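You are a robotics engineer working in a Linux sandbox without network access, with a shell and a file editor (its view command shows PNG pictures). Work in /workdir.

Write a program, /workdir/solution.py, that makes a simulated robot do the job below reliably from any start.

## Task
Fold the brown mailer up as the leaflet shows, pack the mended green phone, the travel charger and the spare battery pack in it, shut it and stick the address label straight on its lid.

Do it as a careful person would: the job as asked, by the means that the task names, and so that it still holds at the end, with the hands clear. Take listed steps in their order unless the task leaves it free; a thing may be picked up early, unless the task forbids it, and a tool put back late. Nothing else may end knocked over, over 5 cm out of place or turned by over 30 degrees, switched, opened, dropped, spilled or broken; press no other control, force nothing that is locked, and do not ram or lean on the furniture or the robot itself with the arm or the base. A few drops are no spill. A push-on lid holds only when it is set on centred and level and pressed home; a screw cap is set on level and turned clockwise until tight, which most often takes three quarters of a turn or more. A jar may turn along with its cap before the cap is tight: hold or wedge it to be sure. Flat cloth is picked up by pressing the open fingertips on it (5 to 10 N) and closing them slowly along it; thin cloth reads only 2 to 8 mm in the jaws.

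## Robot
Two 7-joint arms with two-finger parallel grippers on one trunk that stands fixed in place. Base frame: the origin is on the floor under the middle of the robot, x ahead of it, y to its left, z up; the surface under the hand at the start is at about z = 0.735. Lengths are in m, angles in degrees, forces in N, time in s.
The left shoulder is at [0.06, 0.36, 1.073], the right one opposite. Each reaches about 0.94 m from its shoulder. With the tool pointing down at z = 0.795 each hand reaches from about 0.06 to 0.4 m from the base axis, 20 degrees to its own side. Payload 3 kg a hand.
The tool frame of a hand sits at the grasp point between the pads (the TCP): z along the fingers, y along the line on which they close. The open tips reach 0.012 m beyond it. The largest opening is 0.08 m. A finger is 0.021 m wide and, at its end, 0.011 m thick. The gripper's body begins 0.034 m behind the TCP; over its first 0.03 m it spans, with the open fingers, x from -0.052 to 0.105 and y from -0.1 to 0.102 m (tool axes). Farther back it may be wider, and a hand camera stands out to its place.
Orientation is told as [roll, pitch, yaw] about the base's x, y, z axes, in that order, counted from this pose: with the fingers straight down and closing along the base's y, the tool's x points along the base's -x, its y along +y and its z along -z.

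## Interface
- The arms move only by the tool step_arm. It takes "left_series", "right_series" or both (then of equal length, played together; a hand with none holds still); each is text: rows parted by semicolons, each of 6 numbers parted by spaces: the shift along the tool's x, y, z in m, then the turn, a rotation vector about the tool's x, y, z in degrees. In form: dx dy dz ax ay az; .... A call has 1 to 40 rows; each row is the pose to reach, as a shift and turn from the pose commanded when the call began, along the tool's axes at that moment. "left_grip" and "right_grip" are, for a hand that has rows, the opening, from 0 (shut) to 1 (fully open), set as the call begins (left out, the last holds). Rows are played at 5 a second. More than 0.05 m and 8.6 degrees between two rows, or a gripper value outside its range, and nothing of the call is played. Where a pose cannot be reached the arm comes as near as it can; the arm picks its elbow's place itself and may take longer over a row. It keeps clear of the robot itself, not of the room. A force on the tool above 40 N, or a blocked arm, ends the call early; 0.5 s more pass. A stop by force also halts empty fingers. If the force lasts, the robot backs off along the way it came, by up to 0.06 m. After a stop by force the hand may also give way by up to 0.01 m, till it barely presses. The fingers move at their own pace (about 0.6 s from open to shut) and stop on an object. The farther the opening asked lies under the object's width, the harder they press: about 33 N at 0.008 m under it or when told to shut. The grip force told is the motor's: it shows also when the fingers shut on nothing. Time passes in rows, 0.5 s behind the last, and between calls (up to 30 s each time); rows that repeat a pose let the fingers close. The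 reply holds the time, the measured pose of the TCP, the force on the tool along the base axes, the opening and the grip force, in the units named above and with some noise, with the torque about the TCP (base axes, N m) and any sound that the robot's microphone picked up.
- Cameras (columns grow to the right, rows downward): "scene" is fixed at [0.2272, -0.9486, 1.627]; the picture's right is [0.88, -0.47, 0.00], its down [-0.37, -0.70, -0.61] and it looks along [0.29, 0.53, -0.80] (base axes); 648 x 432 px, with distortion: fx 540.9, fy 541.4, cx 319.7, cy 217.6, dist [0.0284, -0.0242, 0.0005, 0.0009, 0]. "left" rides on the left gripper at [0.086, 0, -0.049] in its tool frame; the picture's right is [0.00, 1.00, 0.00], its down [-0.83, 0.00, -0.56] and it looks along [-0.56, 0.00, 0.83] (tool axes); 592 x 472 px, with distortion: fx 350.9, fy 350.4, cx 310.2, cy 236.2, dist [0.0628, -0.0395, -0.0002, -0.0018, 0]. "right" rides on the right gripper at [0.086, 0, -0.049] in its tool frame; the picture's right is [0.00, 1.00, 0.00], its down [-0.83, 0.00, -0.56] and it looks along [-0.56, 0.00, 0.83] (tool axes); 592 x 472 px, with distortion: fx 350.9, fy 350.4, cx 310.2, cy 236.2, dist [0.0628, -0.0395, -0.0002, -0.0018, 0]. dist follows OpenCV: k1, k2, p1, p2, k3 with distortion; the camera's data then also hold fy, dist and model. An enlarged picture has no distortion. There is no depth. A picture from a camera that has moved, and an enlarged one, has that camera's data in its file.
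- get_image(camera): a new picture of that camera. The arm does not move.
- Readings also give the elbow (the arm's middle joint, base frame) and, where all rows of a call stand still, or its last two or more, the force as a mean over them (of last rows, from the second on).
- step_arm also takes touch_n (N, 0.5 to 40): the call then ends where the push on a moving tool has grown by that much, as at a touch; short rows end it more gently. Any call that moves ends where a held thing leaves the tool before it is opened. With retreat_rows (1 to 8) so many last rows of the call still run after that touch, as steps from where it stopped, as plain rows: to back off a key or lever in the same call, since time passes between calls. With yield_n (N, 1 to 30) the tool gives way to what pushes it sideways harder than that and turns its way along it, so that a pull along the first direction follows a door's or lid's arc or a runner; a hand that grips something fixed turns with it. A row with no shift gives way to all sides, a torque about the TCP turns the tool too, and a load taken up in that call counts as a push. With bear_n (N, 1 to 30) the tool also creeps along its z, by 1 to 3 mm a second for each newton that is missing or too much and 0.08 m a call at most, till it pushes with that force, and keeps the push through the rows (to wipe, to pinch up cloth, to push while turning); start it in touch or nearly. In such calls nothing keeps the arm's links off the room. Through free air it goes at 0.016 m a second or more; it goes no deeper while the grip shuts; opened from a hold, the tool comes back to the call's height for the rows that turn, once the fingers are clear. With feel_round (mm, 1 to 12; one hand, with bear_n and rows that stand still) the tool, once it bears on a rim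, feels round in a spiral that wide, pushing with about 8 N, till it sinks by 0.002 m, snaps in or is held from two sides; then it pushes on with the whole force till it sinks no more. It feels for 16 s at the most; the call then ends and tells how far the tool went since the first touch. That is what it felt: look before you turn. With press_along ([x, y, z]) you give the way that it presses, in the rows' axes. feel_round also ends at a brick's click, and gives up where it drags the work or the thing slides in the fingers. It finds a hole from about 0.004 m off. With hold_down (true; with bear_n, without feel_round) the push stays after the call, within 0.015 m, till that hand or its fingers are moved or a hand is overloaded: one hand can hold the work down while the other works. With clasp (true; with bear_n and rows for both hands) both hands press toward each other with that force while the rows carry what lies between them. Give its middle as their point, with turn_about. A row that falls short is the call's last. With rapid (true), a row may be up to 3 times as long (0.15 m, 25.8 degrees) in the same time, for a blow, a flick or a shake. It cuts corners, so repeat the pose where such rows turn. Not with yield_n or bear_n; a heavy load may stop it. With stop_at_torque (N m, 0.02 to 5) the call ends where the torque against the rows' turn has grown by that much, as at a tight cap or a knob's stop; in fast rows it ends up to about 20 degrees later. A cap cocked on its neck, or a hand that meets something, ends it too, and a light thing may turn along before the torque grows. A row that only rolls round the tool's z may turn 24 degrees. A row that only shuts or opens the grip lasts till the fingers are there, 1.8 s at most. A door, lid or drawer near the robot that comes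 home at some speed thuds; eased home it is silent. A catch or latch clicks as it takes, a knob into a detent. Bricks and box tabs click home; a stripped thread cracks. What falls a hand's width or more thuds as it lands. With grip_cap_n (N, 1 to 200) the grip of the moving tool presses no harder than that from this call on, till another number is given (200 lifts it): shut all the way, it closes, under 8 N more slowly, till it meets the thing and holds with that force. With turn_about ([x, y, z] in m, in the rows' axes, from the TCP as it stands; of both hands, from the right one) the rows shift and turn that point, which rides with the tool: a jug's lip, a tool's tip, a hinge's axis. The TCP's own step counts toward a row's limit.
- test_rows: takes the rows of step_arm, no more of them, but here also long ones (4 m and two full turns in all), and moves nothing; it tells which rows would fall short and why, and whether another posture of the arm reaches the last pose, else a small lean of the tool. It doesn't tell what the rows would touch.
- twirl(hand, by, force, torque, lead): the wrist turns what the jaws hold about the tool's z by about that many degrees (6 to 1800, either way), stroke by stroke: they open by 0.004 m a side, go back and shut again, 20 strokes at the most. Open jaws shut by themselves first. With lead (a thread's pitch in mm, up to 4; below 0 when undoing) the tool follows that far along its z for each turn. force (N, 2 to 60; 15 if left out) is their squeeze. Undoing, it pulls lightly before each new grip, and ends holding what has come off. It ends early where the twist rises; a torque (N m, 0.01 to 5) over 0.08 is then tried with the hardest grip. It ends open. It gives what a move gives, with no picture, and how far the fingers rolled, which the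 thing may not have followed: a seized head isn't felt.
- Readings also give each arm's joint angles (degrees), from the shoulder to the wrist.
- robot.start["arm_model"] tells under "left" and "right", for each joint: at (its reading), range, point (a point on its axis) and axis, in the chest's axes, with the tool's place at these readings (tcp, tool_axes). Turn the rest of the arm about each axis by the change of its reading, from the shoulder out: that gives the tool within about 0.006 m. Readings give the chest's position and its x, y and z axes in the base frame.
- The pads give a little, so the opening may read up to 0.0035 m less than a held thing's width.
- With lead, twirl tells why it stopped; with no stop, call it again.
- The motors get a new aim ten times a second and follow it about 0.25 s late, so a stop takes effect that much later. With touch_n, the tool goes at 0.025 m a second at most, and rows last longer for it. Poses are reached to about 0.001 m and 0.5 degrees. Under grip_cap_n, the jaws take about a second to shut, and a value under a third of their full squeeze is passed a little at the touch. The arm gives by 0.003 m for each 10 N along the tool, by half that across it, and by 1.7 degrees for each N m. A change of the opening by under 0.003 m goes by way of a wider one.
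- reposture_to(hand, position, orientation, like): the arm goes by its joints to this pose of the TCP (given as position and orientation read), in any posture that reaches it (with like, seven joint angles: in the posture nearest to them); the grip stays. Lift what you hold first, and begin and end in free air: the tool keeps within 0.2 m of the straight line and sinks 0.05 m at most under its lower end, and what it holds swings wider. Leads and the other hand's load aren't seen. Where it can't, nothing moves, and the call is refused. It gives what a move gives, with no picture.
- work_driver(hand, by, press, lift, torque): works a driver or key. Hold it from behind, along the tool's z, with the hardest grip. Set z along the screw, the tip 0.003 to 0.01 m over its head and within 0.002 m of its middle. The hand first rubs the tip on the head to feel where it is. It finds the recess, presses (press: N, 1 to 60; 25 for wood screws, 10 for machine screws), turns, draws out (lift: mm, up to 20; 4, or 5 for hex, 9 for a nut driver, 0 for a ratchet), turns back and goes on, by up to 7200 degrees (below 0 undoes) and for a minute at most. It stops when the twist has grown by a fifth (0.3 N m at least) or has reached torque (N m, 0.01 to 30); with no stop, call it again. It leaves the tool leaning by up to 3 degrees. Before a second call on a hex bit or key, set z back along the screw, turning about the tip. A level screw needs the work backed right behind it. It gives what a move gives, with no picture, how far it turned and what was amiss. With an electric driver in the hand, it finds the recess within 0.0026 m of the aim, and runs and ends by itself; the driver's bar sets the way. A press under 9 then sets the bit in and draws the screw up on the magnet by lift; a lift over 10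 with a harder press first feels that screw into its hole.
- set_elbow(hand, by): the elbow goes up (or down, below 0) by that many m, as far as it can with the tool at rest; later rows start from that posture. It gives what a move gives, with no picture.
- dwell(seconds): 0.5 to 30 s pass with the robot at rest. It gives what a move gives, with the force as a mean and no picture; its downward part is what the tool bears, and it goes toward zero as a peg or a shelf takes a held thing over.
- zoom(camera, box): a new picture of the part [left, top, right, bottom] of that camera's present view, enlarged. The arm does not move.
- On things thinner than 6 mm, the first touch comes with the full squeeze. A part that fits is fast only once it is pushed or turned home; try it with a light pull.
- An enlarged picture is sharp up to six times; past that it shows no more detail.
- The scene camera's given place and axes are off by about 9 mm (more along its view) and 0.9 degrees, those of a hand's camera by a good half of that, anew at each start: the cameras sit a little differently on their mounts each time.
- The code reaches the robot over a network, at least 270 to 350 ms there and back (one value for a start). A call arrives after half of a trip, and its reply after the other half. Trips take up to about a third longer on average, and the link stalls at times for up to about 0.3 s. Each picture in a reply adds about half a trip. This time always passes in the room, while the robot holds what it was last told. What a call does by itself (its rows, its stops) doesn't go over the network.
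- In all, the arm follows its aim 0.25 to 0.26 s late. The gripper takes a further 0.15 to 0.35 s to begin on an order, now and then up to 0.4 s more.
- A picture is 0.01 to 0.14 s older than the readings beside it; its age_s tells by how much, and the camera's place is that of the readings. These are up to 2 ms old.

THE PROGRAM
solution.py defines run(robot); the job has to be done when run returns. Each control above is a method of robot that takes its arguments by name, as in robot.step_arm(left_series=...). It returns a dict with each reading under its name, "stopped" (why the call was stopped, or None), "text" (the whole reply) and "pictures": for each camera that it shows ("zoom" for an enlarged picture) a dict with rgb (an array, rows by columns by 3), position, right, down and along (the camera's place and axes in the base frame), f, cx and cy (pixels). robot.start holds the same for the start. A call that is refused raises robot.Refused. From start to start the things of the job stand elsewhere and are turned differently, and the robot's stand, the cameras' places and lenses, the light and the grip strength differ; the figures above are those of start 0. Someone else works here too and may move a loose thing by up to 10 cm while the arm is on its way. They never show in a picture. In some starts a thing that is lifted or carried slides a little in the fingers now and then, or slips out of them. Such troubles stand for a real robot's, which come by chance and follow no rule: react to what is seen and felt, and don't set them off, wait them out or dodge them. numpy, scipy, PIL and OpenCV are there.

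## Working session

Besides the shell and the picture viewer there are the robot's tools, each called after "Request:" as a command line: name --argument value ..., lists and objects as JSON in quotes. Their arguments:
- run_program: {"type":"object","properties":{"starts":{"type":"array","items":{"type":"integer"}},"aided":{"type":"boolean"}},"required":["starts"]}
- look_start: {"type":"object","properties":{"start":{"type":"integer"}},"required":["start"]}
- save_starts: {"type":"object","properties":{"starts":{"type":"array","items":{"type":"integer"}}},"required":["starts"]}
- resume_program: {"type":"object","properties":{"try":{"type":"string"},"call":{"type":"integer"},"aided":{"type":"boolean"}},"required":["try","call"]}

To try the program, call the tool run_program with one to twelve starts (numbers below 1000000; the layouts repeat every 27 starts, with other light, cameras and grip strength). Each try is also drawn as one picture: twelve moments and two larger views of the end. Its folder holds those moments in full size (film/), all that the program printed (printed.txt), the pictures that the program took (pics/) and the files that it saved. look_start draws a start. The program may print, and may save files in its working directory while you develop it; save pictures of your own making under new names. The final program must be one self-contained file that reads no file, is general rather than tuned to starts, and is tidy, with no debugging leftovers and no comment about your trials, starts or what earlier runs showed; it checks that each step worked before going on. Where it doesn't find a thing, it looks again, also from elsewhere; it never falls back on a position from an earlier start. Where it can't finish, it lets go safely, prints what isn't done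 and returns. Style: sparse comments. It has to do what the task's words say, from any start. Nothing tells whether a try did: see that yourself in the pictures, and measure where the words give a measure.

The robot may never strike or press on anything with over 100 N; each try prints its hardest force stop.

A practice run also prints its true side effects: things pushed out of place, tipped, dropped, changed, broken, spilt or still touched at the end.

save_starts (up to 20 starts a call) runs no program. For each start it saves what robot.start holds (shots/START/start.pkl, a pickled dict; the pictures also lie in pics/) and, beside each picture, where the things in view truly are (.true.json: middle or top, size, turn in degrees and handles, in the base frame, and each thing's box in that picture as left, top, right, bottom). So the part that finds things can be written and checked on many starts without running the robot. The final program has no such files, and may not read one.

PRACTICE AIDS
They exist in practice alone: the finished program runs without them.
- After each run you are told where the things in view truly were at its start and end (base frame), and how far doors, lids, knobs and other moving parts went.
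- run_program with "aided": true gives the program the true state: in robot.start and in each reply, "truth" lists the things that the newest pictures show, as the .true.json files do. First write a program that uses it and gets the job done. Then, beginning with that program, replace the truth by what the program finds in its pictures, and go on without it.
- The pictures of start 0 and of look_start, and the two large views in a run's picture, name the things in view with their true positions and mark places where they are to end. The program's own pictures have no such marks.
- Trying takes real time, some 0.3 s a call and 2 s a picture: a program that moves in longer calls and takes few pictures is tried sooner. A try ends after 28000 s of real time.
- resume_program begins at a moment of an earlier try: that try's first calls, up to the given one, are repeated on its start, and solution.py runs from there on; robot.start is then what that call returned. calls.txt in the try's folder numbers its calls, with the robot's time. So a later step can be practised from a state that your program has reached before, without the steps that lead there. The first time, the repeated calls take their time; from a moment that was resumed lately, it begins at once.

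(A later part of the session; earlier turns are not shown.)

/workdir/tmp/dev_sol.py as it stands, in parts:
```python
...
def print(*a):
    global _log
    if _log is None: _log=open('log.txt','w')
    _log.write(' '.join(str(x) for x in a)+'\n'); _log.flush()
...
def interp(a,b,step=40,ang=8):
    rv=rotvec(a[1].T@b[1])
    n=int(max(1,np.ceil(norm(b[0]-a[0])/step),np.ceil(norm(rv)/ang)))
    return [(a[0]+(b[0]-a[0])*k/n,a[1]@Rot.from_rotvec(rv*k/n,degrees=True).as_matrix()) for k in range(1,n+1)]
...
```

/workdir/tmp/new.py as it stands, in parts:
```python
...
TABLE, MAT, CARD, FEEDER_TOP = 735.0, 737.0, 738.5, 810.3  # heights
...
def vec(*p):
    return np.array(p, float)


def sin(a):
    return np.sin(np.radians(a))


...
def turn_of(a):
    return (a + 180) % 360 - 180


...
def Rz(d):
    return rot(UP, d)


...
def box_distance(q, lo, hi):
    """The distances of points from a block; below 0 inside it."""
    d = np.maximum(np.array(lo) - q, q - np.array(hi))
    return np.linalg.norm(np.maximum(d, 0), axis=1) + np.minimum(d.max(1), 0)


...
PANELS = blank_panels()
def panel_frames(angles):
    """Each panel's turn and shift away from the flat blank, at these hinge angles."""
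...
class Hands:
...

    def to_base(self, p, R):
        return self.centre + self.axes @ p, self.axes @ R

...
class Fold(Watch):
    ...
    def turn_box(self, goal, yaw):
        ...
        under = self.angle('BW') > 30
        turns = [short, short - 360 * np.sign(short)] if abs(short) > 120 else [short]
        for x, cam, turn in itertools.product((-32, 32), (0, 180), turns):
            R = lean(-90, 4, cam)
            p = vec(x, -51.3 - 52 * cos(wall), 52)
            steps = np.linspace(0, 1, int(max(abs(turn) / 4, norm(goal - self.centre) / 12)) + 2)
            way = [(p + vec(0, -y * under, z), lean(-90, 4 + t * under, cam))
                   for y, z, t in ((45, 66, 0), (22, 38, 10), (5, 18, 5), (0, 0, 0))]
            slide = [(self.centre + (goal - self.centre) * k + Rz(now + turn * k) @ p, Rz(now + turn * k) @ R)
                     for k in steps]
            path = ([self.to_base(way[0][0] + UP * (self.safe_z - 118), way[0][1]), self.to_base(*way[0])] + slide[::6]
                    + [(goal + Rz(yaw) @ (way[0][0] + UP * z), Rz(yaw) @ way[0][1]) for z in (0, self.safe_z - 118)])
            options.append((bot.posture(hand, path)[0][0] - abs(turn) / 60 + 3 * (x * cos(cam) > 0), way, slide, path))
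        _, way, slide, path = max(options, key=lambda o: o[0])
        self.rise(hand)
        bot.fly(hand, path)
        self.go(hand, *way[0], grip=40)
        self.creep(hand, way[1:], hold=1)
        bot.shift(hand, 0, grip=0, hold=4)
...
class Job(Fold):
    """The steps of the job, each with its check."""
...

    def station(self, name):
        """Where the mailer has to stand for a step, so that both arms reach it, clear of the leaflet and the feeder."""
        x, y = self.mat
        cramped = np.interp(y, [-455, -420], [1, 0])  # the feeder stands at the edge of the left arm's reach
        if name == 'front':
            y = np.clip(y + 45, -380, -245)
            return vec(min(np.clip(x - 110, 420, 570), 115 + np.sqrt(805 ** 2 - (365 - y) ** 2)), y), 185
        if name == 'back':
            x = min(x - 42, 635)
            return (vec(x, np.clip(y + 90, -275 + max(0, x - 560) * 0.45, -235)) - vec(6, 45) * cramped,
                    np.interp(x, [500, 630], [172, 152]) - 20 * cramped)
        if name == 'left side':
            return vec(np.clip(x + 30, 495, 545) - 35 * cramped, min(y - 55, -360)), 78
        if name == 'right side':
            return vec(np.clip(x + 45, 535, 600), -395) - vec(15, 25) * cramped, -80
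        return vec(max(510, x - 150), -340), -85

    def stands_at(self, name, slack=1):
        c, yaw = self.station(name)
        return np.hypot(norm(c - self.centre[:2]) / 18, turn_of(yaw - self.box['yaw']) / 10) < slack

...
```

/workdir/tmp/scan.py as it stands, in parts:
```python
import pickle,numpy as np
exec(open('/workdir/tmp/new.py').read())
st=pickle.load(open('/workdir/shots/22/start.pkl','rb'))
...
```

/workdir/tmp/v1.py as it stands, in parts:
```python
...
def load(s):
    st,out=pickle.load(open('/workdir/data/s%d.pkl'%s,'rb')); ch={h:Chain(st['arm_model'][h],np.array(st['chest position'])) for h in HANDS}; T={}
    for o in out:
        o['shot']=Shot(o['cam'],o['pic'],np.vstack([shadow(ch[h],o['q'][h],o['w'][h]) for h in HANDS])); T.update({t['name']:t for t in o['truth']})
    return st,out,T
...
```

```bash
cd /workdir; python3 - <<'E'
s=open('tmp/new.py').read()
old=s[s.index("    def station(self, name):"):s.index("    def stands_at(")]
new='''    def station(self, name):
        """Where the mailer has to stand for a step, so that both arms reach it, clear of the leaflet and the feeder."""
        x, y = self.mat
        cramped = self.cramped()
        if name == 'front':
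            y = np.clip(y + 45, -380, -245)
            return vec(min(np.clip(x - 110, 420, 570), 115 + np.sqrt(805 ** 2 - (365 - y) ** 2)), y), 185
        if name == 'back':
            x = min(x - 42, 635)
            return (vec(x, np.clip(y + 90, -275 + max(0, x - 560) * 0.45, -235)) - vec(6, 45) * cramped,
                    np.interp(x, [500, 630], [172, 152]) - 20 * cramped)
        if name == 'left side':
            return vec(np.clip(x + 30, 495, 545) - 28 * cramped, np.clip(y - 55, -485, -360)), 78 + 4 * cramped
        if name == 'right side':
            return vec(np.clip(x + 45, 535, 600), -395) - vec(15, 25) * cramped, -80
        return vec(max(510, x - 150), -340), -85

'''
s=s.replace(old,new)
s=s.replace('''    def to_base(self, p, R):
''','''    def cramped(self):
        """From 0 to 1, how far the label feeder stands into the space that both arms reach."""
        return np.interp(self.mat[1], [-450, -425], [1, 0])

    def to_base(self, p, R):
''')
old='''            slide = [(self.centre + (goal - self.centre) * k + Rz(now + turn * k) @ p, Rz(now + turn * k) @ R)
                     for k in steps]
'''
new='''            swerve = Y * self.cramped() * min(40, abs(turn) * 0.6)
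            slide = [(self.centre + (goal - self.centre) * k - swerve * sin(180 * k) + Rz(now + turn * k) @ p,
                      Rz(now + turn * k) @ R) for k in steps]
'''
assert old in s
s=s.replace(old,new)
open('tmp/new.py','w').write(s)
E
cat > tmp/sweep.py <<'E'
import pickle,numpy as np
exec(open('/workdir/tmp/new.py').read())
st=pickle.load(open('/workdir/shots/22/start.pkl','rb'))
class M: start=st
j=Job(M)
def cloud(ang):
    out=[]
    F=panel_frames(ang)
    for k,(_,_,_,o) in PANELS.items():
        o=np.array(o,float);P=np.vstack([np.linspace(a,b,25) for a,b in zip(o,np.roll(o,1,0))])
        R,t=F[k];out.append(np.c_[P,0*P[:,0]]@R.T+t)
    return np.vstack(out)
for mat in ((538,-410),(538,-460),(538,-452),(538,-468)):
    j.mat=vec(*mat);fy=-85 if mat[1]==-410 else -135
    A=dict(FW=85,LFE=-10,RFE=-10);B=dict(A,BW=88,TF=26,LBE=-10,RBE=-10);C=dict(B,LOW=90,LWT=89,LIW=91,LFE=90,LBE=90)
    for a,b,ang in (('front','back',A),('back','left side',B),('left side','right side',C)):
        (c0,y0),(c1,y1)=j.station(a),j.station(b);P=cloud(ang);sh=turn_of(y1-y0)
        for turn in ([sh,sh-360*np.sign(sh)] if abs(sh)>120 else [sh]):
            m=999;lf=999
            for k in np.linspace(0,1,60):
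                c=np.r_[c0+(c1-c0)*k,CARD]-Y*j.cramped()*min(40,abs(turn)*.6)*sin(180*k)
                Q=P@Rz(y0+turn*k).T+c
                m=min(m,box_distance(Q,(456,fy-59,735),(576,fy+59,810)).min());lf=min(lf,766-Q[:,0].max())
            print(mat,a,c0.round(),round(y0),'->',b,c1.round(),round(y1),round(turn),'feeder',round(m),'leaflet',round(lf))
E
OMP_NUM_THREADS=1 python3 tmp/sweep.py
(OMP_NUM_THREADS=1 K=0 SRC=/workdir/tmp/new.py OUT=n22.pkl timeout 400 python3 dry2.py 22 > tmp/d22.txt 2>&1 &
OMP_NUM_THREADS=1 K=0 SRC=/workdir/final/sol.py OUT=o4.pkl timeout 400 python3 dry2.py 4 > tmp/d4.txt 2>&1; wait); cat tmp/d22.txt; echo; cat tmp/d4.txt
```

```text
(538, -410) front [ 428. -365.] 185 -> back [ 496. -275.] 172 -13 feeder 68 leaflet 46
(538, -410) back [ 496. -275.] 172 -> left side [ 545. -465.] 78 -94 feeder 24 leaflet 42
(538, -410) left side [ 545. -465.] 78 -> right side [ 583. -395.] -80 -158 feeder 96 leaflet -25
(538, -410) left side [ 545. -465.] 78 -> right side [ 583. -395.] -80 202 feeder 88 leaflet 52
(538, -460) front [ 420. -380.] 185 -> back [ 490. -320.] 152 -33 feeder 38 leaflet 61
(538, -460) back [ 490. -320.] 152 -> left side [ 517. -485.] 82 -70 feeder 34 leaflet 61
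(538, -460) left side [ 517. -485.] 82 -> right side [ 568. -420.] -80 -162 feeder 67 leaflet -5
(538, -460) left side [ 517. -485.] 82 -> right side [ 568. -420.] -80 198 feeder 67 leaflet 72
(538, -452) front [ 420. -380.] 185 -> back [ 490. -320.] 152 -33 feeder 38 leaflet 61
(538, -452) back [ 490. -320.] 152 -> left side [ 517. -485.] 82 -70 feeder 34 leaflet 61
(538, -452) left side [ 517. -485.] 82 -> right side [ 568. -420.] -80 -162 feeder 67 leaflet -5
(538, -452) left side [ 517. -485.] 82 -> right side [ 568. -420.] -80 198 feeder 67 leaflet 72
(538, -468) front [ 420. -380.] 185 -> back [ 490. -320.] 152 -33 feeder 38 leaflet 61
(538, -468) back [ 490. -320.] 152 -> left side [ 517. -485.] 82 -70 feeder 34 leaflet 61
(538, -468) left side [ 517. -485.] 82 -> right side [ 568. -420.] -80 -162 feeder 67 leaflet -5
(538, -468) left side [ 517. -485.] 82 -> right side [ 568. -420.] -80 198 feeder 67 leaflet 72
!! step 2 call 80 ['right'] ik 0 gap 18 [-129   31  137  135  -19   78   19] 30 8
!! step 6 call 253 ['right'] ik 0 gap 21 [-61  43  46 137  14  -4 -62] 26 17
The mailer is folded, packed, shut and labelled.
22 dry gap 18 463 calls 1174 s cpu 92 pushes 2 ('p', 478, -950) ('b', 358, -910) ('c', 578, -870) room {(3, 'r', 'feed'): 12, (3, 'l', 'feed'): 20, (4, 'r', 'feed'): 12, (10, 'r', 'feed'): 21, (12, 'l', 'feed'): 3}

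!! step 2 call 90 ['right'] ik 0 gap 14 [-127   31  137  135  -19   78   22] 30 8
!! step 6 call 263 ['right'] ik 0 gap 21 [-56  43  45 135  15  -5 -60] 26 17
The mailer is folded, packed, shut and labelled.
4 dry gap 14 479 calls 1205 s cpu 96 pushes 5 ('c', 518, -900) ('b', 618, -820) room {(3, 'r', 'feed'): 7, (4, 'r', 'feed'): 7, (12, 'l', 'feed'): 4}
```

```bash
cd /workdir; (OMP_NUM_THREADS=1 K=99 SRC=/workdir/tmp/new.py OUT=n4.pkl timeout 400 python3 dry2.py 4 > tmp/d4.txt 2>&1 &
OMP_NUM_THREADS=1 K=99 MAT="(542,-454)" SRC=/workdir/tmp/new.py OUT=n22b.pkl timeout 400 python3 dry2.py 22 > tmp/d22.txt 2>&1; wait); cat tmp/d4.txt tmp/d22.txt; python3 - <<'E'
import pickle
a=pickle.load(open('/workdir/tmp/o4.pkl','rb'));b=pickle.load(open('/workdir/tmp/n4.pkl','rb'))
print(len(a),len(b),sum(x!=y for x,y in zip(a,b)))
E
python3 final/lint.py tmp/new.py; diff final/sol.py tmp/new.py
```

```text
The mailer is folded, packed, shut and labelled.
4 dry gap 14 479 calls 1205 s cpu 97 pushes 5 ('c', 518, -900) ('b', 618, -820) room {(3, 'r', 'feed'): 7, (4, 'r', 'feed'): 7, (12, 'l', 'feed'): 4}
The mailer is folded, packed, shut and labelled.
22 dry gap 18 463 calls 1175 s cpu 93 pushes 2 ('p', 502, -944) ('b', 382, -984) ('c', 602, -844) room {(3, 'r', 'feed'): 15, (3, 'l', 'feed'): 22, (4, 'r', 'feed'): 15, (12, 'l', 'feed'): 3}
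478 478 0
undefined top y
undefined top h
undefined top i
undefined top v
undefined top g
undefined top p
undefined top n
unused ['run']
[]
931a932,935
>     def cramped(self):
>         """From 0 to 1, how far the label feeder stands into the space that both arms reach."""
>         return np.interp(self.mat[1], [-450, -425], [1, 0])
> 
1374,1375c1378,1380
<             slide = [(self.centre + (goal - self.centre) * k + Rz(now + turn * k) @ p, Rz(now + turn * k) @ R)
<                      for k in steps]
---
>             swerve = Y * self.cramped() * min(40, abs(turn) * 0.6)
>             slide = [(self.centre + (goal - self.centre) * k - swerve * sin(180 * k) + Rz(now + turn * k) @ p,
>                       Rz(now + turn * k) @ R) for k in steps]
1851a1857
>         cramped = self.cramped()
1853c1859
<             y = min(y + 45, -245)
---
>             y = np.clip(y + 45, -380, -245)
1857c1863,1864
<             return vec(x, np.clip(y + 90, -275 + max(0, x - 560) * 0.45, -235)), np.interp(x, [500, 630], [172, 152])
---
>             return (vec(x, np.clip(y + 90, -275 + max(0, x - 560) * 0.45, -235)) - vec(6, 45) * cramped,
>                     np.interp(x, [500, 630], [172, 152]) - 20 * cramped)
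1859c1866
<             return vec(np.clip(x + 30, 495, 545), min(y - 55, -360)), 78
---
>             return vec(np.clip(x + 30, 495, 545) - 28 * cramped, np.clip(y - 55, -485, -360)), 78 + 4 * cramped
1861c1868
<             return vec(np.clip(x + 45, 535, 600), -395), -80
---
>             return vec(np.clip(x + 45, 535, 600), -395) - vec(15, 25) * cramped, -80
```

View /workdir/runs/107_start26/film.png

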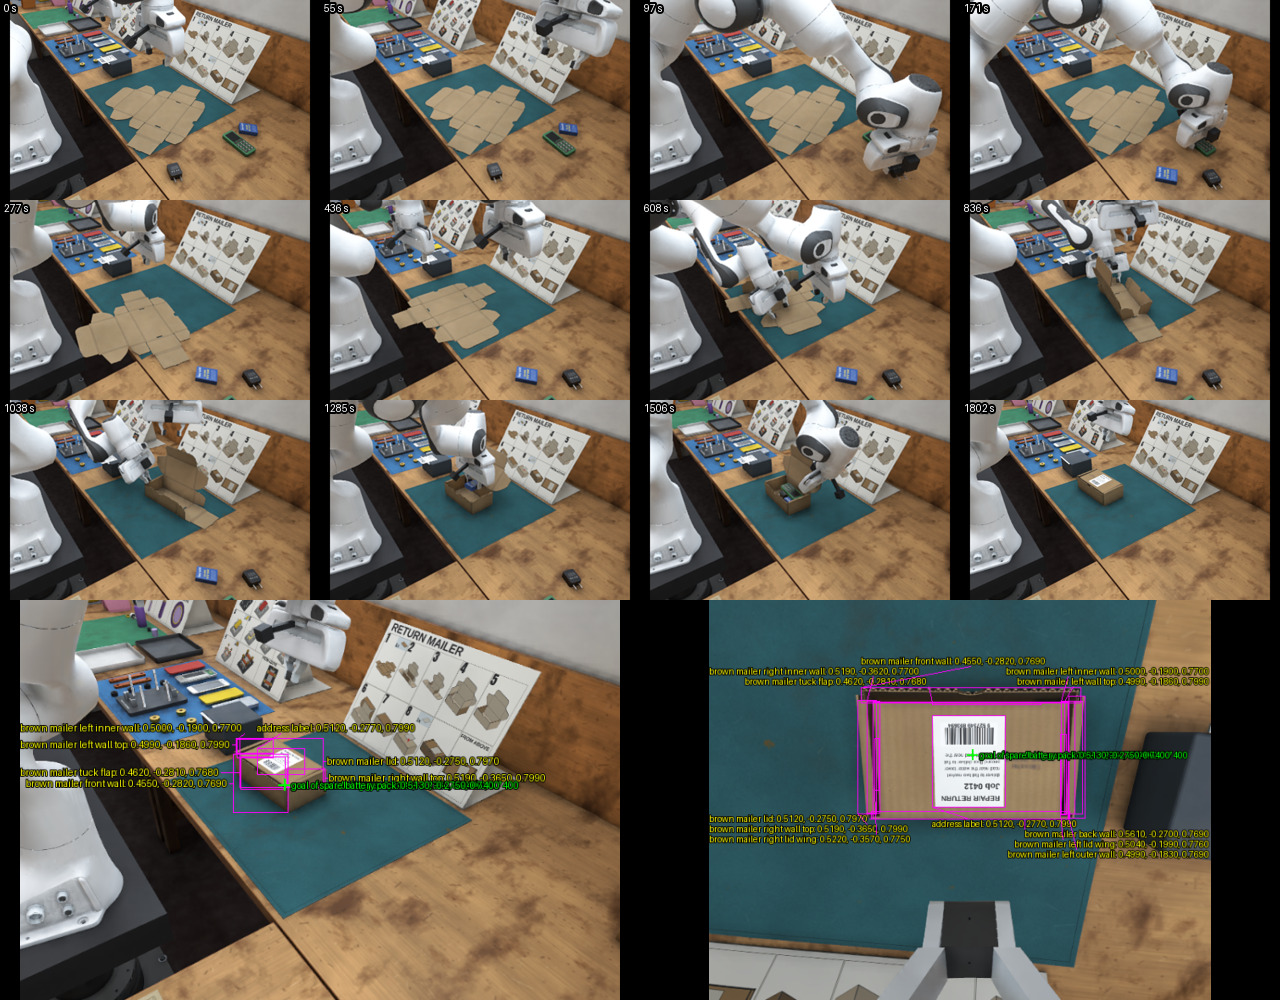

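View /workdir/runs/107_start56/film.png

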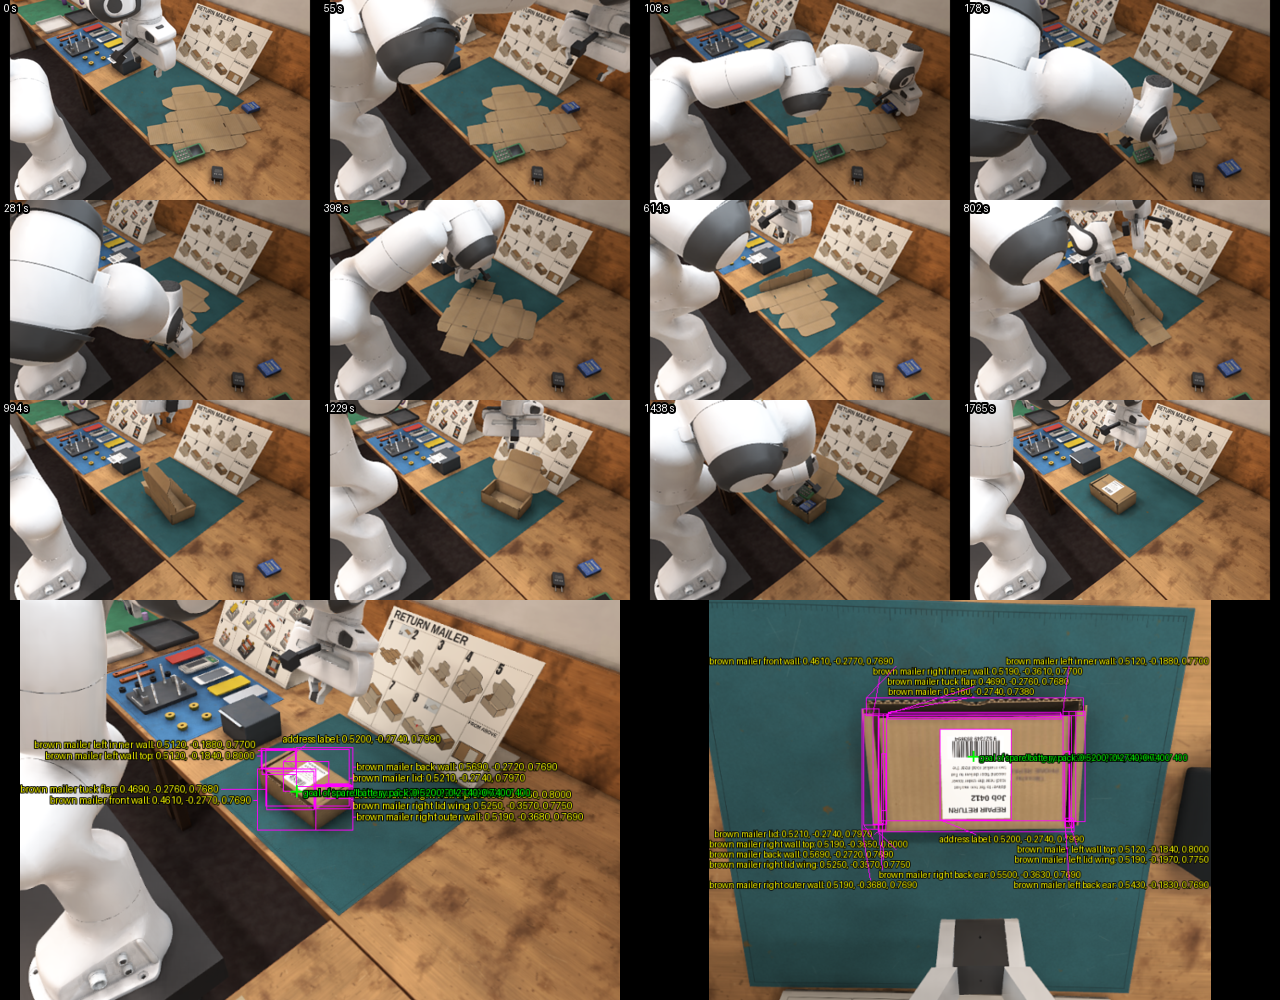

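```bash
cd /workdir; cp tmp/new.py solution.py; cp solution.py final/sol2.py
```

```text
(no output)
```

Request:
run_program --starts '[49,76,103,58,60,61,63,65,67,70,71,73]'

```text
start 49: the program ran to its end; ended at 1699 s after 710 calls; force stops 1, the hardest at 40 N; side effects: none; picture: runs/109_start49/film.png
truly, at the start (base frame, m): brown mailer middle [0.55, -0.594, 0.741], turned 131.0 degrees; mended green phone middle [0.34, -0.769, 0.747], turned -20.0 degrees; brown mailer inside top [0.547, -0.597, 0.742], turned 131.0 degrees; travel charger middle [0.496, -0.718, 0.75], turned 16.0 degrees; spare battery pack middle [0.595, -0.725, 0.748], turned 54.0 degrees; address label middle [0.473, -0.135, 0.81], turned -90.0 degrees; label feeder middle [0.516, -0.135, 0.772], turned -90.0 degrees; thumb nut middle [0.465, 0.005, 0.744], turned 90.0 degrees; thumb nut middle [0.39, 0.005, 0.744], turned 90.0 degrees; thumb nut middle [0.465, 0.075, 0.744], turned 90.0 degrees; brown mailer right outer wall middle [0.468, -0.501, 0.742], turned to -0.3 degrees (shut 90.0, open 0.0); brown mailer right wall top middle [0.445, -0.476, 0.742], turned to 0.0 degrees (shut 90.0, open 0.0); pressure plate middle [0.605, 0.02, 0.749], turned -90.0 degrees; brown mailer right back ear middle [0.415, -0.563, 0.741], turned to -0.0 degrees (shut 90.0, open 0.0); brown mailer right inner wall middle [0.424, -0.451, 0.742], turned to 0.0 degrees (shut 90.0, open 0.0); thumb nut middle [0.39, 0.075, 0.744], turned 90.0 degrees
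truly, at the end (base frame, m): brown mailer middle [0.515, -0.351, 0.738], turned -86.0 degrees; brown mailer inside top [0.519, -0.351, 0.74], turned -86.0 degrees; address label middle [0.518, -0.349, 0.799], turned -86.0 degrees; brown mailer lid middle [0.52, -0.351, 0.797], turned to 95.4 degrees (shut 90.0, open 0.0); brown mailer left wall top middle [0.509, -0.261, 0.799], turned to 92.5 degrees (shut 90.0, open 0.0); brown mailer right wall top middle [0.521, -0.441, 0.799], turned to 93.0 degrees (shut 90.0, open 0.0); brown mailer back wall middle [0.568, -0.347, 0.769], turned to 87.2 degrees (shut 90.0, open 0.0); brown mailer left lid wing middle [0.515, -0.274, 0.775], turned to 103.3 degrees (shut 90.0, open 0.0); brown mailer right lid wing middle [0.526, -0.433, 0.775], turned to 89.0 degrees (shut 90.0, open 0.0); brown mailer left back ear middle [0.539, -0.259, 0.769], turned to 89.4 degrees (shut 90.0, open 0.0); brown mailer tuck flap middle [0.468, -0.354, 0.768], turned to 83.6 degrees (shut 90.0, open 0.0); brown mailer left inner wall middle [0.509, -0.265, 0.77], turned to 86.8 degrees (shut 90.0, open 0.0); brown mailer front wall middle [0.461, -0.355, 0.769], turned to 84.5 degrees (shut 90.0, open 0.0); brown mailer left outer wall middle [0.509, -0.258, 0.769], turned to 89.5 degrees (shut 90.0, open 0.0); brown mailer right back ear middle [0.552, -0.439, 0.769], turned to 89.4 degrees (shut 90.0, open 0.0); brown mailer right inner wall middle [0.521, -0.437, 0.769], turned to 86.3 degrees (shut 90.0, open 0.0)
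truly, parts that move: brown mailer right outer wall turns from 90 (shut) to 0 (open) degrees: -0.3 at the start, -0.5 to 90.5 on the way, 89.5 at the end; brown mailer right wall top turns from 90 (shut) to 0 (open) degrees: 0 at the start, -1.2 to 98.4 on the way, 93 at the end; brown mailer right back ear turns from 90 (shut) to 0 (open) degrees: -0 at the start, -32.2 to 156.9 on the way, 89.4 at the end; brown mailer right inner wall turns from 90 (shut) to 0 (open) degrees: 0 at the start, 0 to 110.3 on the way, 86.3 at the end; brown mailer right front ear turns from 90 (shut) to 0 (open) degrees: -0 at the start, -29.6 to 172 on the way, 89.4 at the end; brown mailer right lid wing turns from 90 (shut) to 0 (open) degrees: -0 at the start, -13.8 to 165.1 on the way, 89 at the end; brown mailer back wall turns from 90 (shut) to 0 (open) degrees: 0.1 at the start, -0.1 to 150 on the way, 87.2 at the end; brown mailer lid turns from 90 (shut) to 0 (open) degrees: 0 at the start, -73.7 to 95.4 on the way, 95.4 at the end
While folding the left ears in: a finger met something.
The mailer is folded, packed, shut and labelled.

start 76: the program ran to its end; ended at 1410 s after 593 calls; force stops 2, the hardest at 46 N; side effects: none; picture: runs/109_start76/film.png
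truly, at the start (base frame, m): brown mailer middle [0.55, -0.594, 0.741], turned 131.0 degrees; mended green phone middle [0.34, -0.769, 0.747], turned -20.0 degrees; brown mailer inside top [0.547, -0.597, 0.742], turned 131.0 degrees; travel charger middle [0.496, -0.718, 0.75], turned 16.0 degrees; spare battery pack middle [0.595, -0.725, 0.748], turned 54.0 degrees; address label middle [0.473, -0.135, 0.81], turned -90.0 degrees; label feeder middle [0.516, -0.135, 0.772], turned -90.0 degrees; thumb nut middle [0.465, 0.005, 0.744], turned 90.0 degrees; thumb nut middle [0.39, 0.005, 0.744], turned 90.0 degrees; thumb nut middle [0.465, 0.075, 0.744], turned 90.0 degrees; pressure plate middle [0.605, 0.02, 0.749], turned -90.0 degrees; thumb nut middle [0.39, 0.075, 0.744], turned 90.0 degrees; brown mailer right back ear middle [0.415, -0.563, 0.741], turned to -0.0 degrees (shut 90.0, open 0.0); brown mailer right inner wall middle [0.424, -0.451, 0.742], turned to 0.0 degrees (shut 90.0, open 0.0); brown mailer right lid wing middle [0.359, -0.623, 0.74], turned to -0.0 degrees (shut 90.0, open 0.0); brown mailer right wall top middle [0.445, -0.476, 0.742], turned to 0.0 degrees (shut 90.0, open 0.0)
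truly, at the end (base frame, m): brown mailer middle [0.507, -0.34, 0.738], turned -86.0 degrees; brown mailer inside top [0.511, -0.339, 0.74], turned -86.0 degrees; travel charger middle [0.4, -0.966, 0.745], turned 11.0 degrees; spare battery pack middle [0.514, -0.369, 0.748], turned 91.0 degrees; address label middle [0.473, -0.135, 0.81], turned -90.0 degrees; brown mailer lid middle [0.509, -0.34, 0.809], turned to 78.0 degrees (shut 90.0, open 0.0); brown mailer tuck flap middle [0.458, -0.343, 0.792], turned to 97.3 degrees (shut 90.0, open 0.0); brown mailer left wall top middle [0.501, -0.25, 0.8], turned to 81.0 degrees (shut 90.0, open 0.0); brown mailer right wall top middle [0.513, -0.43, 0.799], turned to 93.8 degrees (shut 90.0, open 0.0); brown mailer left lid wing middle [0.499, -0.263, 0.788], turned to 103.4 degrees (shut 90.0, open 0.0); brown mailer right lid wing middle [0.51, -0.422, 0.787], turned to 88.7 degrees (shut 90.0, open 0.0); brown mailer front wall middle [0.453, -0.343, 0.769], turned to 84.7 degrees (shut 90.0, open 0.0); brown mailer back wall middle [0.558, -0.336, 0.769], turned to 90.9 degrees (shut 90.0, open 0.0); brown mailer left inner wall middle [0.501, -0.254, 0.771], turned to 98.2 degrees (shut 90.0, open 0.0); brown mailer left front ear middle [0.469, -0.252, 0.77], turned to 89.4 degrees (shut 90.0, open 0.0); brown mailer right inner wall middle [0.513, -0.426, 0.769], turned to 85.5 degrees (shut 90.0, open 0.0)
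truly, parts that move: brown mailer right back ear turns from 90 (shut) to 0 (open) degrees: -0 at the start, -25.8 to 151.5 on the way, 89.5 at the end; brown mailer right inner wall turns from 90 (shut) to 0 (open) degrees: 0 at the start, 0 to 98.3 on the way, 85.5 at the end; brown mailer right lid wing turns from 90 (shut) to 0 (open) degrees: -0 at the start, -12.2 to 150.2 on the way, 88.7 at the end; brown mailer right wall top turns from 90 (shut) to 0 (open) degrees: 0 at the start, -1.2 to 94.9 on the way, 93.8 at the end; brown mailer lid turns from 90 (shut) to 0 (open) degrees: 0 at the start, -72.7 to 79 on the way, 78 at the end; brown mailer back wall turns from 90 (shut) to 0 (open) degrees: 0.1 at the start, -0.1 to 148 on the way, 90.9 at the end; brown mailer tuck flap turns from 90 (shut) to 0 (open) degrees: -0.1 at the start, -0.1 to 109.1 on the way, 97.3 at the end; brown mailer right outer wall turns from 90 (shut) to 0 (open) degrees: -0.3 at the start, -13.2 to 91.5 on the way, 89.6 at the end
While packing the charger: it has slipped.
Stopped: the lid does not go home.
Not done: shutting the lid, sticking the label on.

start 103: the program ran to its end; ended at 1621 s after 680 calls; force stops 0; side effects: none; picture: runs/109_start103/film.png
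truly, at the start (base frame, m): brown mailer middle [0.55, -0.594, 0.741], turned 131.0 degrees; mended green phone middle [0.34, -0.769, 0.747], turned -20.0 degrees; brown mailer inside top [0.547, -0.597, 0.742], turned 131.0 degrees; travel charger middle [0.496, -0.718, 0.75], turned 16.0 degrees; spare battery pack middle [0.595, -0.725, 0.748], turned 54.0 degrees; address label middle [0.473, -0.135, 0.81], turned -90.0 degrees; brown mailer right back ear middle [0.415, -0.563, 0.741], turned to -0.0 degrees (shut 90.0, open 0.0); label feeder middle [0.516, -0.135, 0.772], turned -90.0 degrees; brown mailer right lid wing middle [0.359, -0.623, 0.74], turned to -0.0 degrees (shut 90.0, open 0.0); brown mailer right wall top middle [0.445, -0.476, 0.742], turned to 0.0 degrees (shut 90.0, open 0.0); brown mailer right outer wall middle [0.468, -0.501, 0.742], turned to -0.3 degrees (shut 90.0, open 0.0); brown mailer right inner wall middle [0.424, -0.451, 0.742], turned to 0.0 degrees (shut 90.0, open 0.0); thumb nut middle [0.465, 0.005, 0.744], turned 90.0 degrees; brown mailer back wall middle [0.488, -0.648, 0.739], turned to 0.1 degrees (shut 90.0, open 0.0); thumb nut middle [0.39, 0.005, 0.744], turned 90.0 degrees; brown mailer lid middle [0.428, -0.702, 0.739], turned to 0.0 degrees (shut 90.0, open 0.0)
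truly, at the end (base frame, m): brown mailer middle [0.521, -0.351, 0.738], turned -84.0 degrees; brown mailer inside top [0.525, -0.35, 0.74], turned -84.0 degrees; address label middle [0.523, -0.35, 0.799], turned -84.0 degrees; brown mailer lid middle [0.524, -0.35, 0.797], turned to 94.1 degrees (shut 90.0, open 0.0); brown mailer left wall top middle [0.512, -0.261, 0.799], turned to 91.0 degrees (shut 90.0, open 0.0); brown mailer right wall top middle [0.53, -0.44, 0.799], turned to 90.9 degrees (shut 90.0, open 0.0); brown mailer back wall middle [0.573, -0.345, 0.769], turned to 88.6 degrees (shut 90.0, open 0.0); brown mailer left lid wing middle [0.518, -0.274, 0.776], turned to 103.3 degrees (shut 90.0, open 0.0); brown mailer right lid wing middle [0.534, -0.432, 0.775], turned to 89.0 degrees (shut 90.0, open 0.0); brown mailer tuck flap middle [0.474, -0.355, 0.768], turned to 85.0 degrees (shut 90.0, open 0.0); brown mailer left back ear middle [0.542, -0.258, 0.768], turned to 89.4 degrees (shut 90.0, open 0.0); brown mailer left inner wall middle [0.513, -0.265, 0.77], turned to 88.3 degrees (shut 90.0, open 0.0); brown mailer front wall middle [0.467, -0.356, 0.769], turned to 83.9 degrees (shut 90.0, open 0.0); brown mailer right inner wall middle [0.53, -0.437, 0.77], turned to 88.4 degrees (shut 90.0, open 0.0); brown mailer left outer wall middle [0.512, -0.258, 0.769], turned to 89.5 degrees (shut 90.0, open 0.0); brown mailer right outer wall middle [0.531, -0.444, 0.769], turned to 89.5 degrees (shut 90.0, open 0.0)
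truly, parts that move: brown mailer right back ear turns from 90 (shut) to 0 (open) degrees: -0 at the start, -28.3 to 156.6 on the way, 89.4 at the end; brown mailer right lid wing turns from 90 (shut) to 0 (open) degrees: -0 at the start, -14.5 to 152.4 on the way, 89 at the end; brown mailer right wall top turns from 90 (shut) to 0 (open) degrees: 0 at the start, -1.2 to 96.6 on the way, 90.9 at the end; brown mailer right outer wall turns from 90 (shut) to 0 (open) degrees: -0.3 at the start, -2.2 to 90.5 on the way, 89.5 at the end; brown mailer right inner wall turns from 90 (shut) to 0 (open) degrees: 0 at the start, -0.1 to 110.5 on the way, 88.4 at the end; brown mailer back wall turns from 90 (shut) to 0 (open) degrees: 0.1 at the start, -0.1 to 148.9 on the way, 88.6 at the end; brown mailer lid turns from 90 (shut) to 0 (open) degrees: 0 at the start, -72.7 to 94.1 on the way, 94.1 at the end; brown mailer right front ear turns from 90 (shut) to 0 (open) degrees: -0 at the start, -24.7 to 171.9 on the way, 89.4 at the end
While packing the charger: it has moved.
The mailer is folded, packed, shut and labelled.

start 58: the program ran to its end; ended at 1575 s after 668 calls; force stops 0; side effects: none; picture: runs/109_start58/film.png
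truly, at the start (base frame, m): brown mailer middle [0.565, -0.37, 0.738], turned 103.0 degrees; mended green phone middle [0.402, -0.824, 0.743], turned -69.0 degrees; brown mailer inside top [0.562, -0.371, 0.74], turned 103.0 degrees; travel charger middle [0.458, -0.729, 0.745], turned -8.0 degrees; spare battery pack middle [0.55, -0.777, 0.743], turned 136.0 degrees; address label middle [0.473, -0.085, 0.81], turned -90.0 degrees; label feeder middle [0.516, -0.085, 0.772], turned -90.0 degrees; brown mailer left lid wing middle [0.43, -0.508, 0.738], turned to 0.0 degrees (shut 90.0, open 0.0); brown mailer right inner wall middle [0.523, -0.184, 0.738], turned to -0.0 degrees (shut 90.0, open 0.0); thumb nut middle [0.465, 0.055, 0.744], turned 90.0 degrees; brown mailer right wall top middle [0.53, -0.217, 0.738], turned to -0.0 degrees (shut 90.0, open 0.0); brown mailer left back ear middle [0.512, -0.498, 0.738], turned to 0.0 degrees (shut 90.0, open 0.0); thumb nut middle [0.39, 0.055, 0.744], turned 90.0 degrees; brown mailer lid middle [0.407, -0.407, 0.738], turned to -0.0 degrees (shut 90.0, open 0.0); brown mailer tuck flap middle [0.332, -0.424, 0.738], turned to -0.0 degrees (shut 90.0, open 0.0); brown mailer right outer wall middle [0.538, -0.25, 0.738], turned to -0.0 degrees (shut 90.0, open 0.0)
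truly, at the end (base frame, m): brown mailer middle [0.512, -0.288, 0.738], turned -87.0 degrees; brown mailer inside top [0.516, -0.288, 0.74], turned -87.0 degrees; address label middle [0.515, -0.29, 0.799], turned -87.0 degrees; brown mailer lid middle [0.515, -0.288, 0.797], turned to 93.9 degrees (shut 90.0, open 0.0); brown mailer right wall top middle [0.517, -0.378, 0.8], turned to 88.7 degrees (shut 90.0, open 0.0); brown mailer left wall top middle [0.507, -0.198, 0.8], turned to 89.8 degrees (shut 90.0, open 0.0); brown mailer back wall middle [0.564, -0.285, 0.769], turned to 88.7 degrees (shut 90.0, open 0.0); brown mailer left lid wing middle [0.512, -0.211, 0.776], turned to 103.0 degrees (shut 90.0, open 0.0); brown mailer right lid wing middle [0.521, -0.37, 0.775], turned to 89.0 degrees (shut 90.0, open 0.0); brown mailer tuck flap middle [0.465, -0.291, 0.768], turned to 85.2 degrees (shut 90.0, open 0.0); brown mailer right inner wall middle [0.517, -0.375, 0.77], turned to 90.6 degrees (shut 90.0, open 0.0); brown mailer right back ear middle [0.547, -0.377, 0.768], turned to 89.4 degrees (shut 90.0, open 0.0); brown mailer left back ear middle [0.537, -0.197, 0.768], turned to 89.4 degrees (shut 90.0, open 0.0); brown mailer left inner wall middle [0.507, -0.202, 0.77], turned to 89.5 degrees (shut 90.0, open 0.0); brown mailer front wall middle [0.458, -0.291, 0.769], turned to 84.0 degrees (shut 90.0, open 0.0); brown mailer right outer wall middle [0.517, -0.382, 0.769], turned to 89.5 degrees (shut 90.0, open 0.0)
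truly, parts that move: brown mailer left lid wing turns from 90 (shut) to 0 (open) degrees: 0 at the start, -0.9 to 172 on the way, 103 at the end; brown mailer right inner wall turns from 90 (shut) to 0 (open) degrees: -0 at the start, -0.1 to 110.6 on the way, 90.6 at the end; brown mailer right wall top turns from 90 (shut) to 0 (open) degrees: -0 at the start, -1.3 to 94.1 on the way, 88.7 at the end; brown mailer left back ear turns from 90 (shut) to 0 (open) degrees: 0 at the start, -29.5 to 149.6 on the way, 89.4 at the end; brown mailer lid turns from 90 (shut) to 0 (open) degrees: -0 at the start, -73.5 to 93.9 on the way, 93.9 at the end; brown mailer tuck flap turns from 90 (shut) to 0 (open) degrees: -0 at the start, -0 to 115.4 on the way, 85.2 at the end; brown mailer right outer wall turns from 90 (shut) to 0 (open) degrees: -0 at the start, -2.4 to 90.4 on the way, 89.5 at the end; brown mailer back wall turns from 90 (shut) to 0 (open) degrees: -0 at the start, -0.1 to 149.1 on the way, 88.7 at the end
The mailer is folded, packed, shut and labelled.

start 60: the program ran to its end; ended at 1511 s after 646 calls; force stops 0; side effects: none; picture: runs/109_start60/film.png
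truly, at the start (base frame, m): brown mailer middle [0.633, -0.465, 0.739], turned 160.0 degrees; mended green phone middle [0.483, -0.638, 0.747], turned -170.0 degrees; brown mailer inside top [0.631, -0.468, 0.741], turned 160.0 degrees; travel charger middle [0.7, -0.617, 0.751], turned 77.0 degrees; spare battery pack middle [0.836, -0.61, 0.743], turned -79.0 degrees; address label middle [0.619, 0.02, 0.81], turned -88.0 degrees; label feeder middle [0.662, 0.021, 0.772], turned -88.0 degrees; brown mailer right back ear middle [0.5, -0.502, 0.739], turned to -0.0 degrees (shut 90.0, open 0.0); brown mailer right inner wall middle [0.453, -0.4, 0.739], turned to -0.0 degrees (shut 90.0, open 0.0); brown mailer right wall top middle [0.484, -0.411, 0.739], turned to -0.0 degrees (shut 90.0, open 0.0); brown mailer right lid wing middle [0.479, -0.582, 0.738], turned to 0.2 degrees (shut 90.0, open 0.0); brown mailer right outer wall middle [0.516, -0.423, 0.739], turned to -0.2 degrees (shut 90.0, open 0.0); thumb nut middle [0.54, 0.155, 0.744], turned 90.0 degrees; thumb nut middle [0.615, 0.155, 0.744], turned 90.0 degrees; brown mailer right front ear middle [0.554, -0.351, 0.74], turned to -0.0 degrees (shut 90.0, open 0.0); brown mailer back wall middle [0.605, -0.542, 0.739], turned to -0.5 degrees (shut 90.0, open 0.0)
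truly, at the end (base frame, m): brown mailer middle [0.542, -0.273, 0.738], turned -85.0 degrees; brown mailer inside top [0.546, -0.273, 0.74], turned -85.0 degrees; address label middle [0.55, -0.278, 0.799], turned -85.0 degrees; brown mailer lid middle [0.55, -0.273, 0.797], turned to 98.6 degrees (shut 90.0, open 0.0); brown mailer right wall top middle [0.549, -0.363, 0.8], turned to 88.3 degrees (shut 90.0, open 0.0); brown mailer left wall top middle [0.535, -0.183, 0.8], turned to 86.8 degrees (shut 90.0, open 0.0); brown mailer back wall middle [0.596, -0.269, 0.769], turned to 84.1 degrees (shut 90.0, open 0.0); brown mailer left lid wing middle [0.545, -0.196, 0.775], turned to 103.1 degrees (shut 90.0, open 0.0); brown mailer right lid wing middle [0.557, -0.355, 0.775], turned to 89.0 degrees (shut 90.0, open 0.0); brown mailer right back ear middle [0.581, -0.361, 0.77], turned to 89.4 degrees (shut 90.0, open 0.0); brown mailer left back ear middle [0.567, -0.181, 0.77], turned to 89.4 degrees (shut 90.0, open 0.0); brown mailer tuck flap middle [0.497, -0.277, 0.768], turned to 80.0 degrees (shut 90.0, open 0.0); brown mailer right inner wall middle [0.549, -0.359, 0.77], turned to 91.0 degrees (shut 90.0, open 0.0); brown mailer left inner wall middle [0.535, -0.187, 0.77], turned to 92.6 degrees (shut 90.0, open 0.0); brown mailer front wall middle [0.487, -0.277, 0.769], turned to 83.6 degrees (shut 90.0, open 0.0); brown mailer right outer wall middle [0.549, -0.366, 0.769], turned to 89.5 degrees (shut 90.0, open 0.0)
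truly, parts that move: brown mailer right back ear turns from 90 (shut) to 0 (open) degrees: -0 at the start, -33 to 158.3 on the way, 89.4 at the end; brown mailer right inner wall turns from 90 (shut) to 0 (open) degrees: -0 at the start, -0.1 to 110 on the way, 91 at the end; brown mailer right wall top turns from 90 (shut) to 0 (open) degrees: -0 at the start, -1.2 to 90.9 on the way, 88.3 at the end; brown mailer right lid wing turns from 90 (shut) to 0 (open) degrees: 0.2 at the start, -20.9 to 153.3 on the way, 89 at the end; brown mailer right outer wall turns from 90 (shut) to 0 (open) degrees: -0.2 at the start, -0.8 to 91 on the way, 89.5 at the end; brown mailer right front ear turns from 90 (shut) to 0 (open) degrees: -0 at the start, -26.2 to 169.5 on the way, 89.4 at the end; brown mailer back wall turns from 90 (shut) to 0 (open) degrees: -0.5 at the start, -0.5 to 150.2 on the way, 84.1 at the end; brown mailer lid turns from 90 (shut) to 0 (open) degrees: -0.3 at the start, -73.7 to 98.6 on the way, 98.6 at the end
While setting the charger aside: it has moved.
The mailer is folded, packed, shut and labelled.

start 61: the program ran to its end; ended at 1486 s after 622 calls; force stops 0; side effects: none; picture: runs/109_start61/film.png
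truly, at the start (base frame, m): brown mailer middle [0.547, -0.282, 0.738], turned 132.0 degrees; mended green phone middle [0.558, -0.632, 0.743], turned 1.0 degrees; brown mailer inside top [0.544, -0.285, 0.74], turned 132.0 degrees; travel charger middle [0.399, -0.657, 0.745], turned 134.0 degrees; spare battery pack middle [0.644, -0.739, 0.743], turned 92.0 degrees; address label middle [0.466, 0.021, 0.81], turned -95.0 degrees; label feeder middle [0.509, 0.017, 0.772], turned -95.0 degrees; brown mailer right inner wall middle [0.421, -0.139, 0.738], turned to -0.0 degrees (shut 90.0, open 0.0); brown mailer right front ear middle [0.533, -0.145, 0.738], turned to -0.0 degrees (shut 90.0, open 0.0); brown mailer right wall top middle [0.442, -0.164, 0.738], turned to -0.0 degrees (shut 90.0, open 0.0); brown mailer right outer wall middle [0.465, -0.189, 0.738], turned to -0.0 degrees (shut 90.0, open 0.0); brown mailer right back ear middle [0.412, -0.251, 0.738], turned to 0.0 degrees (shut 90.0, open 0.0); brown mailer front wall middle [0.608, -0.228, 0.738], turned to 0.0 degrees (shut 90.0, open 0.0); thumb nut middle [0.465, 0.155, 0.744], turned 90.0 degrees; brown mailer left lid wing middle [0.495, -0.468, 0.738], turned to 0.0 degrees (shut 90.0, open 0.0); brown mailer tuck flap middle [0.368, -0.441, 0.738], turned to -0.0 degrees (shut 90.0, open 0.0)
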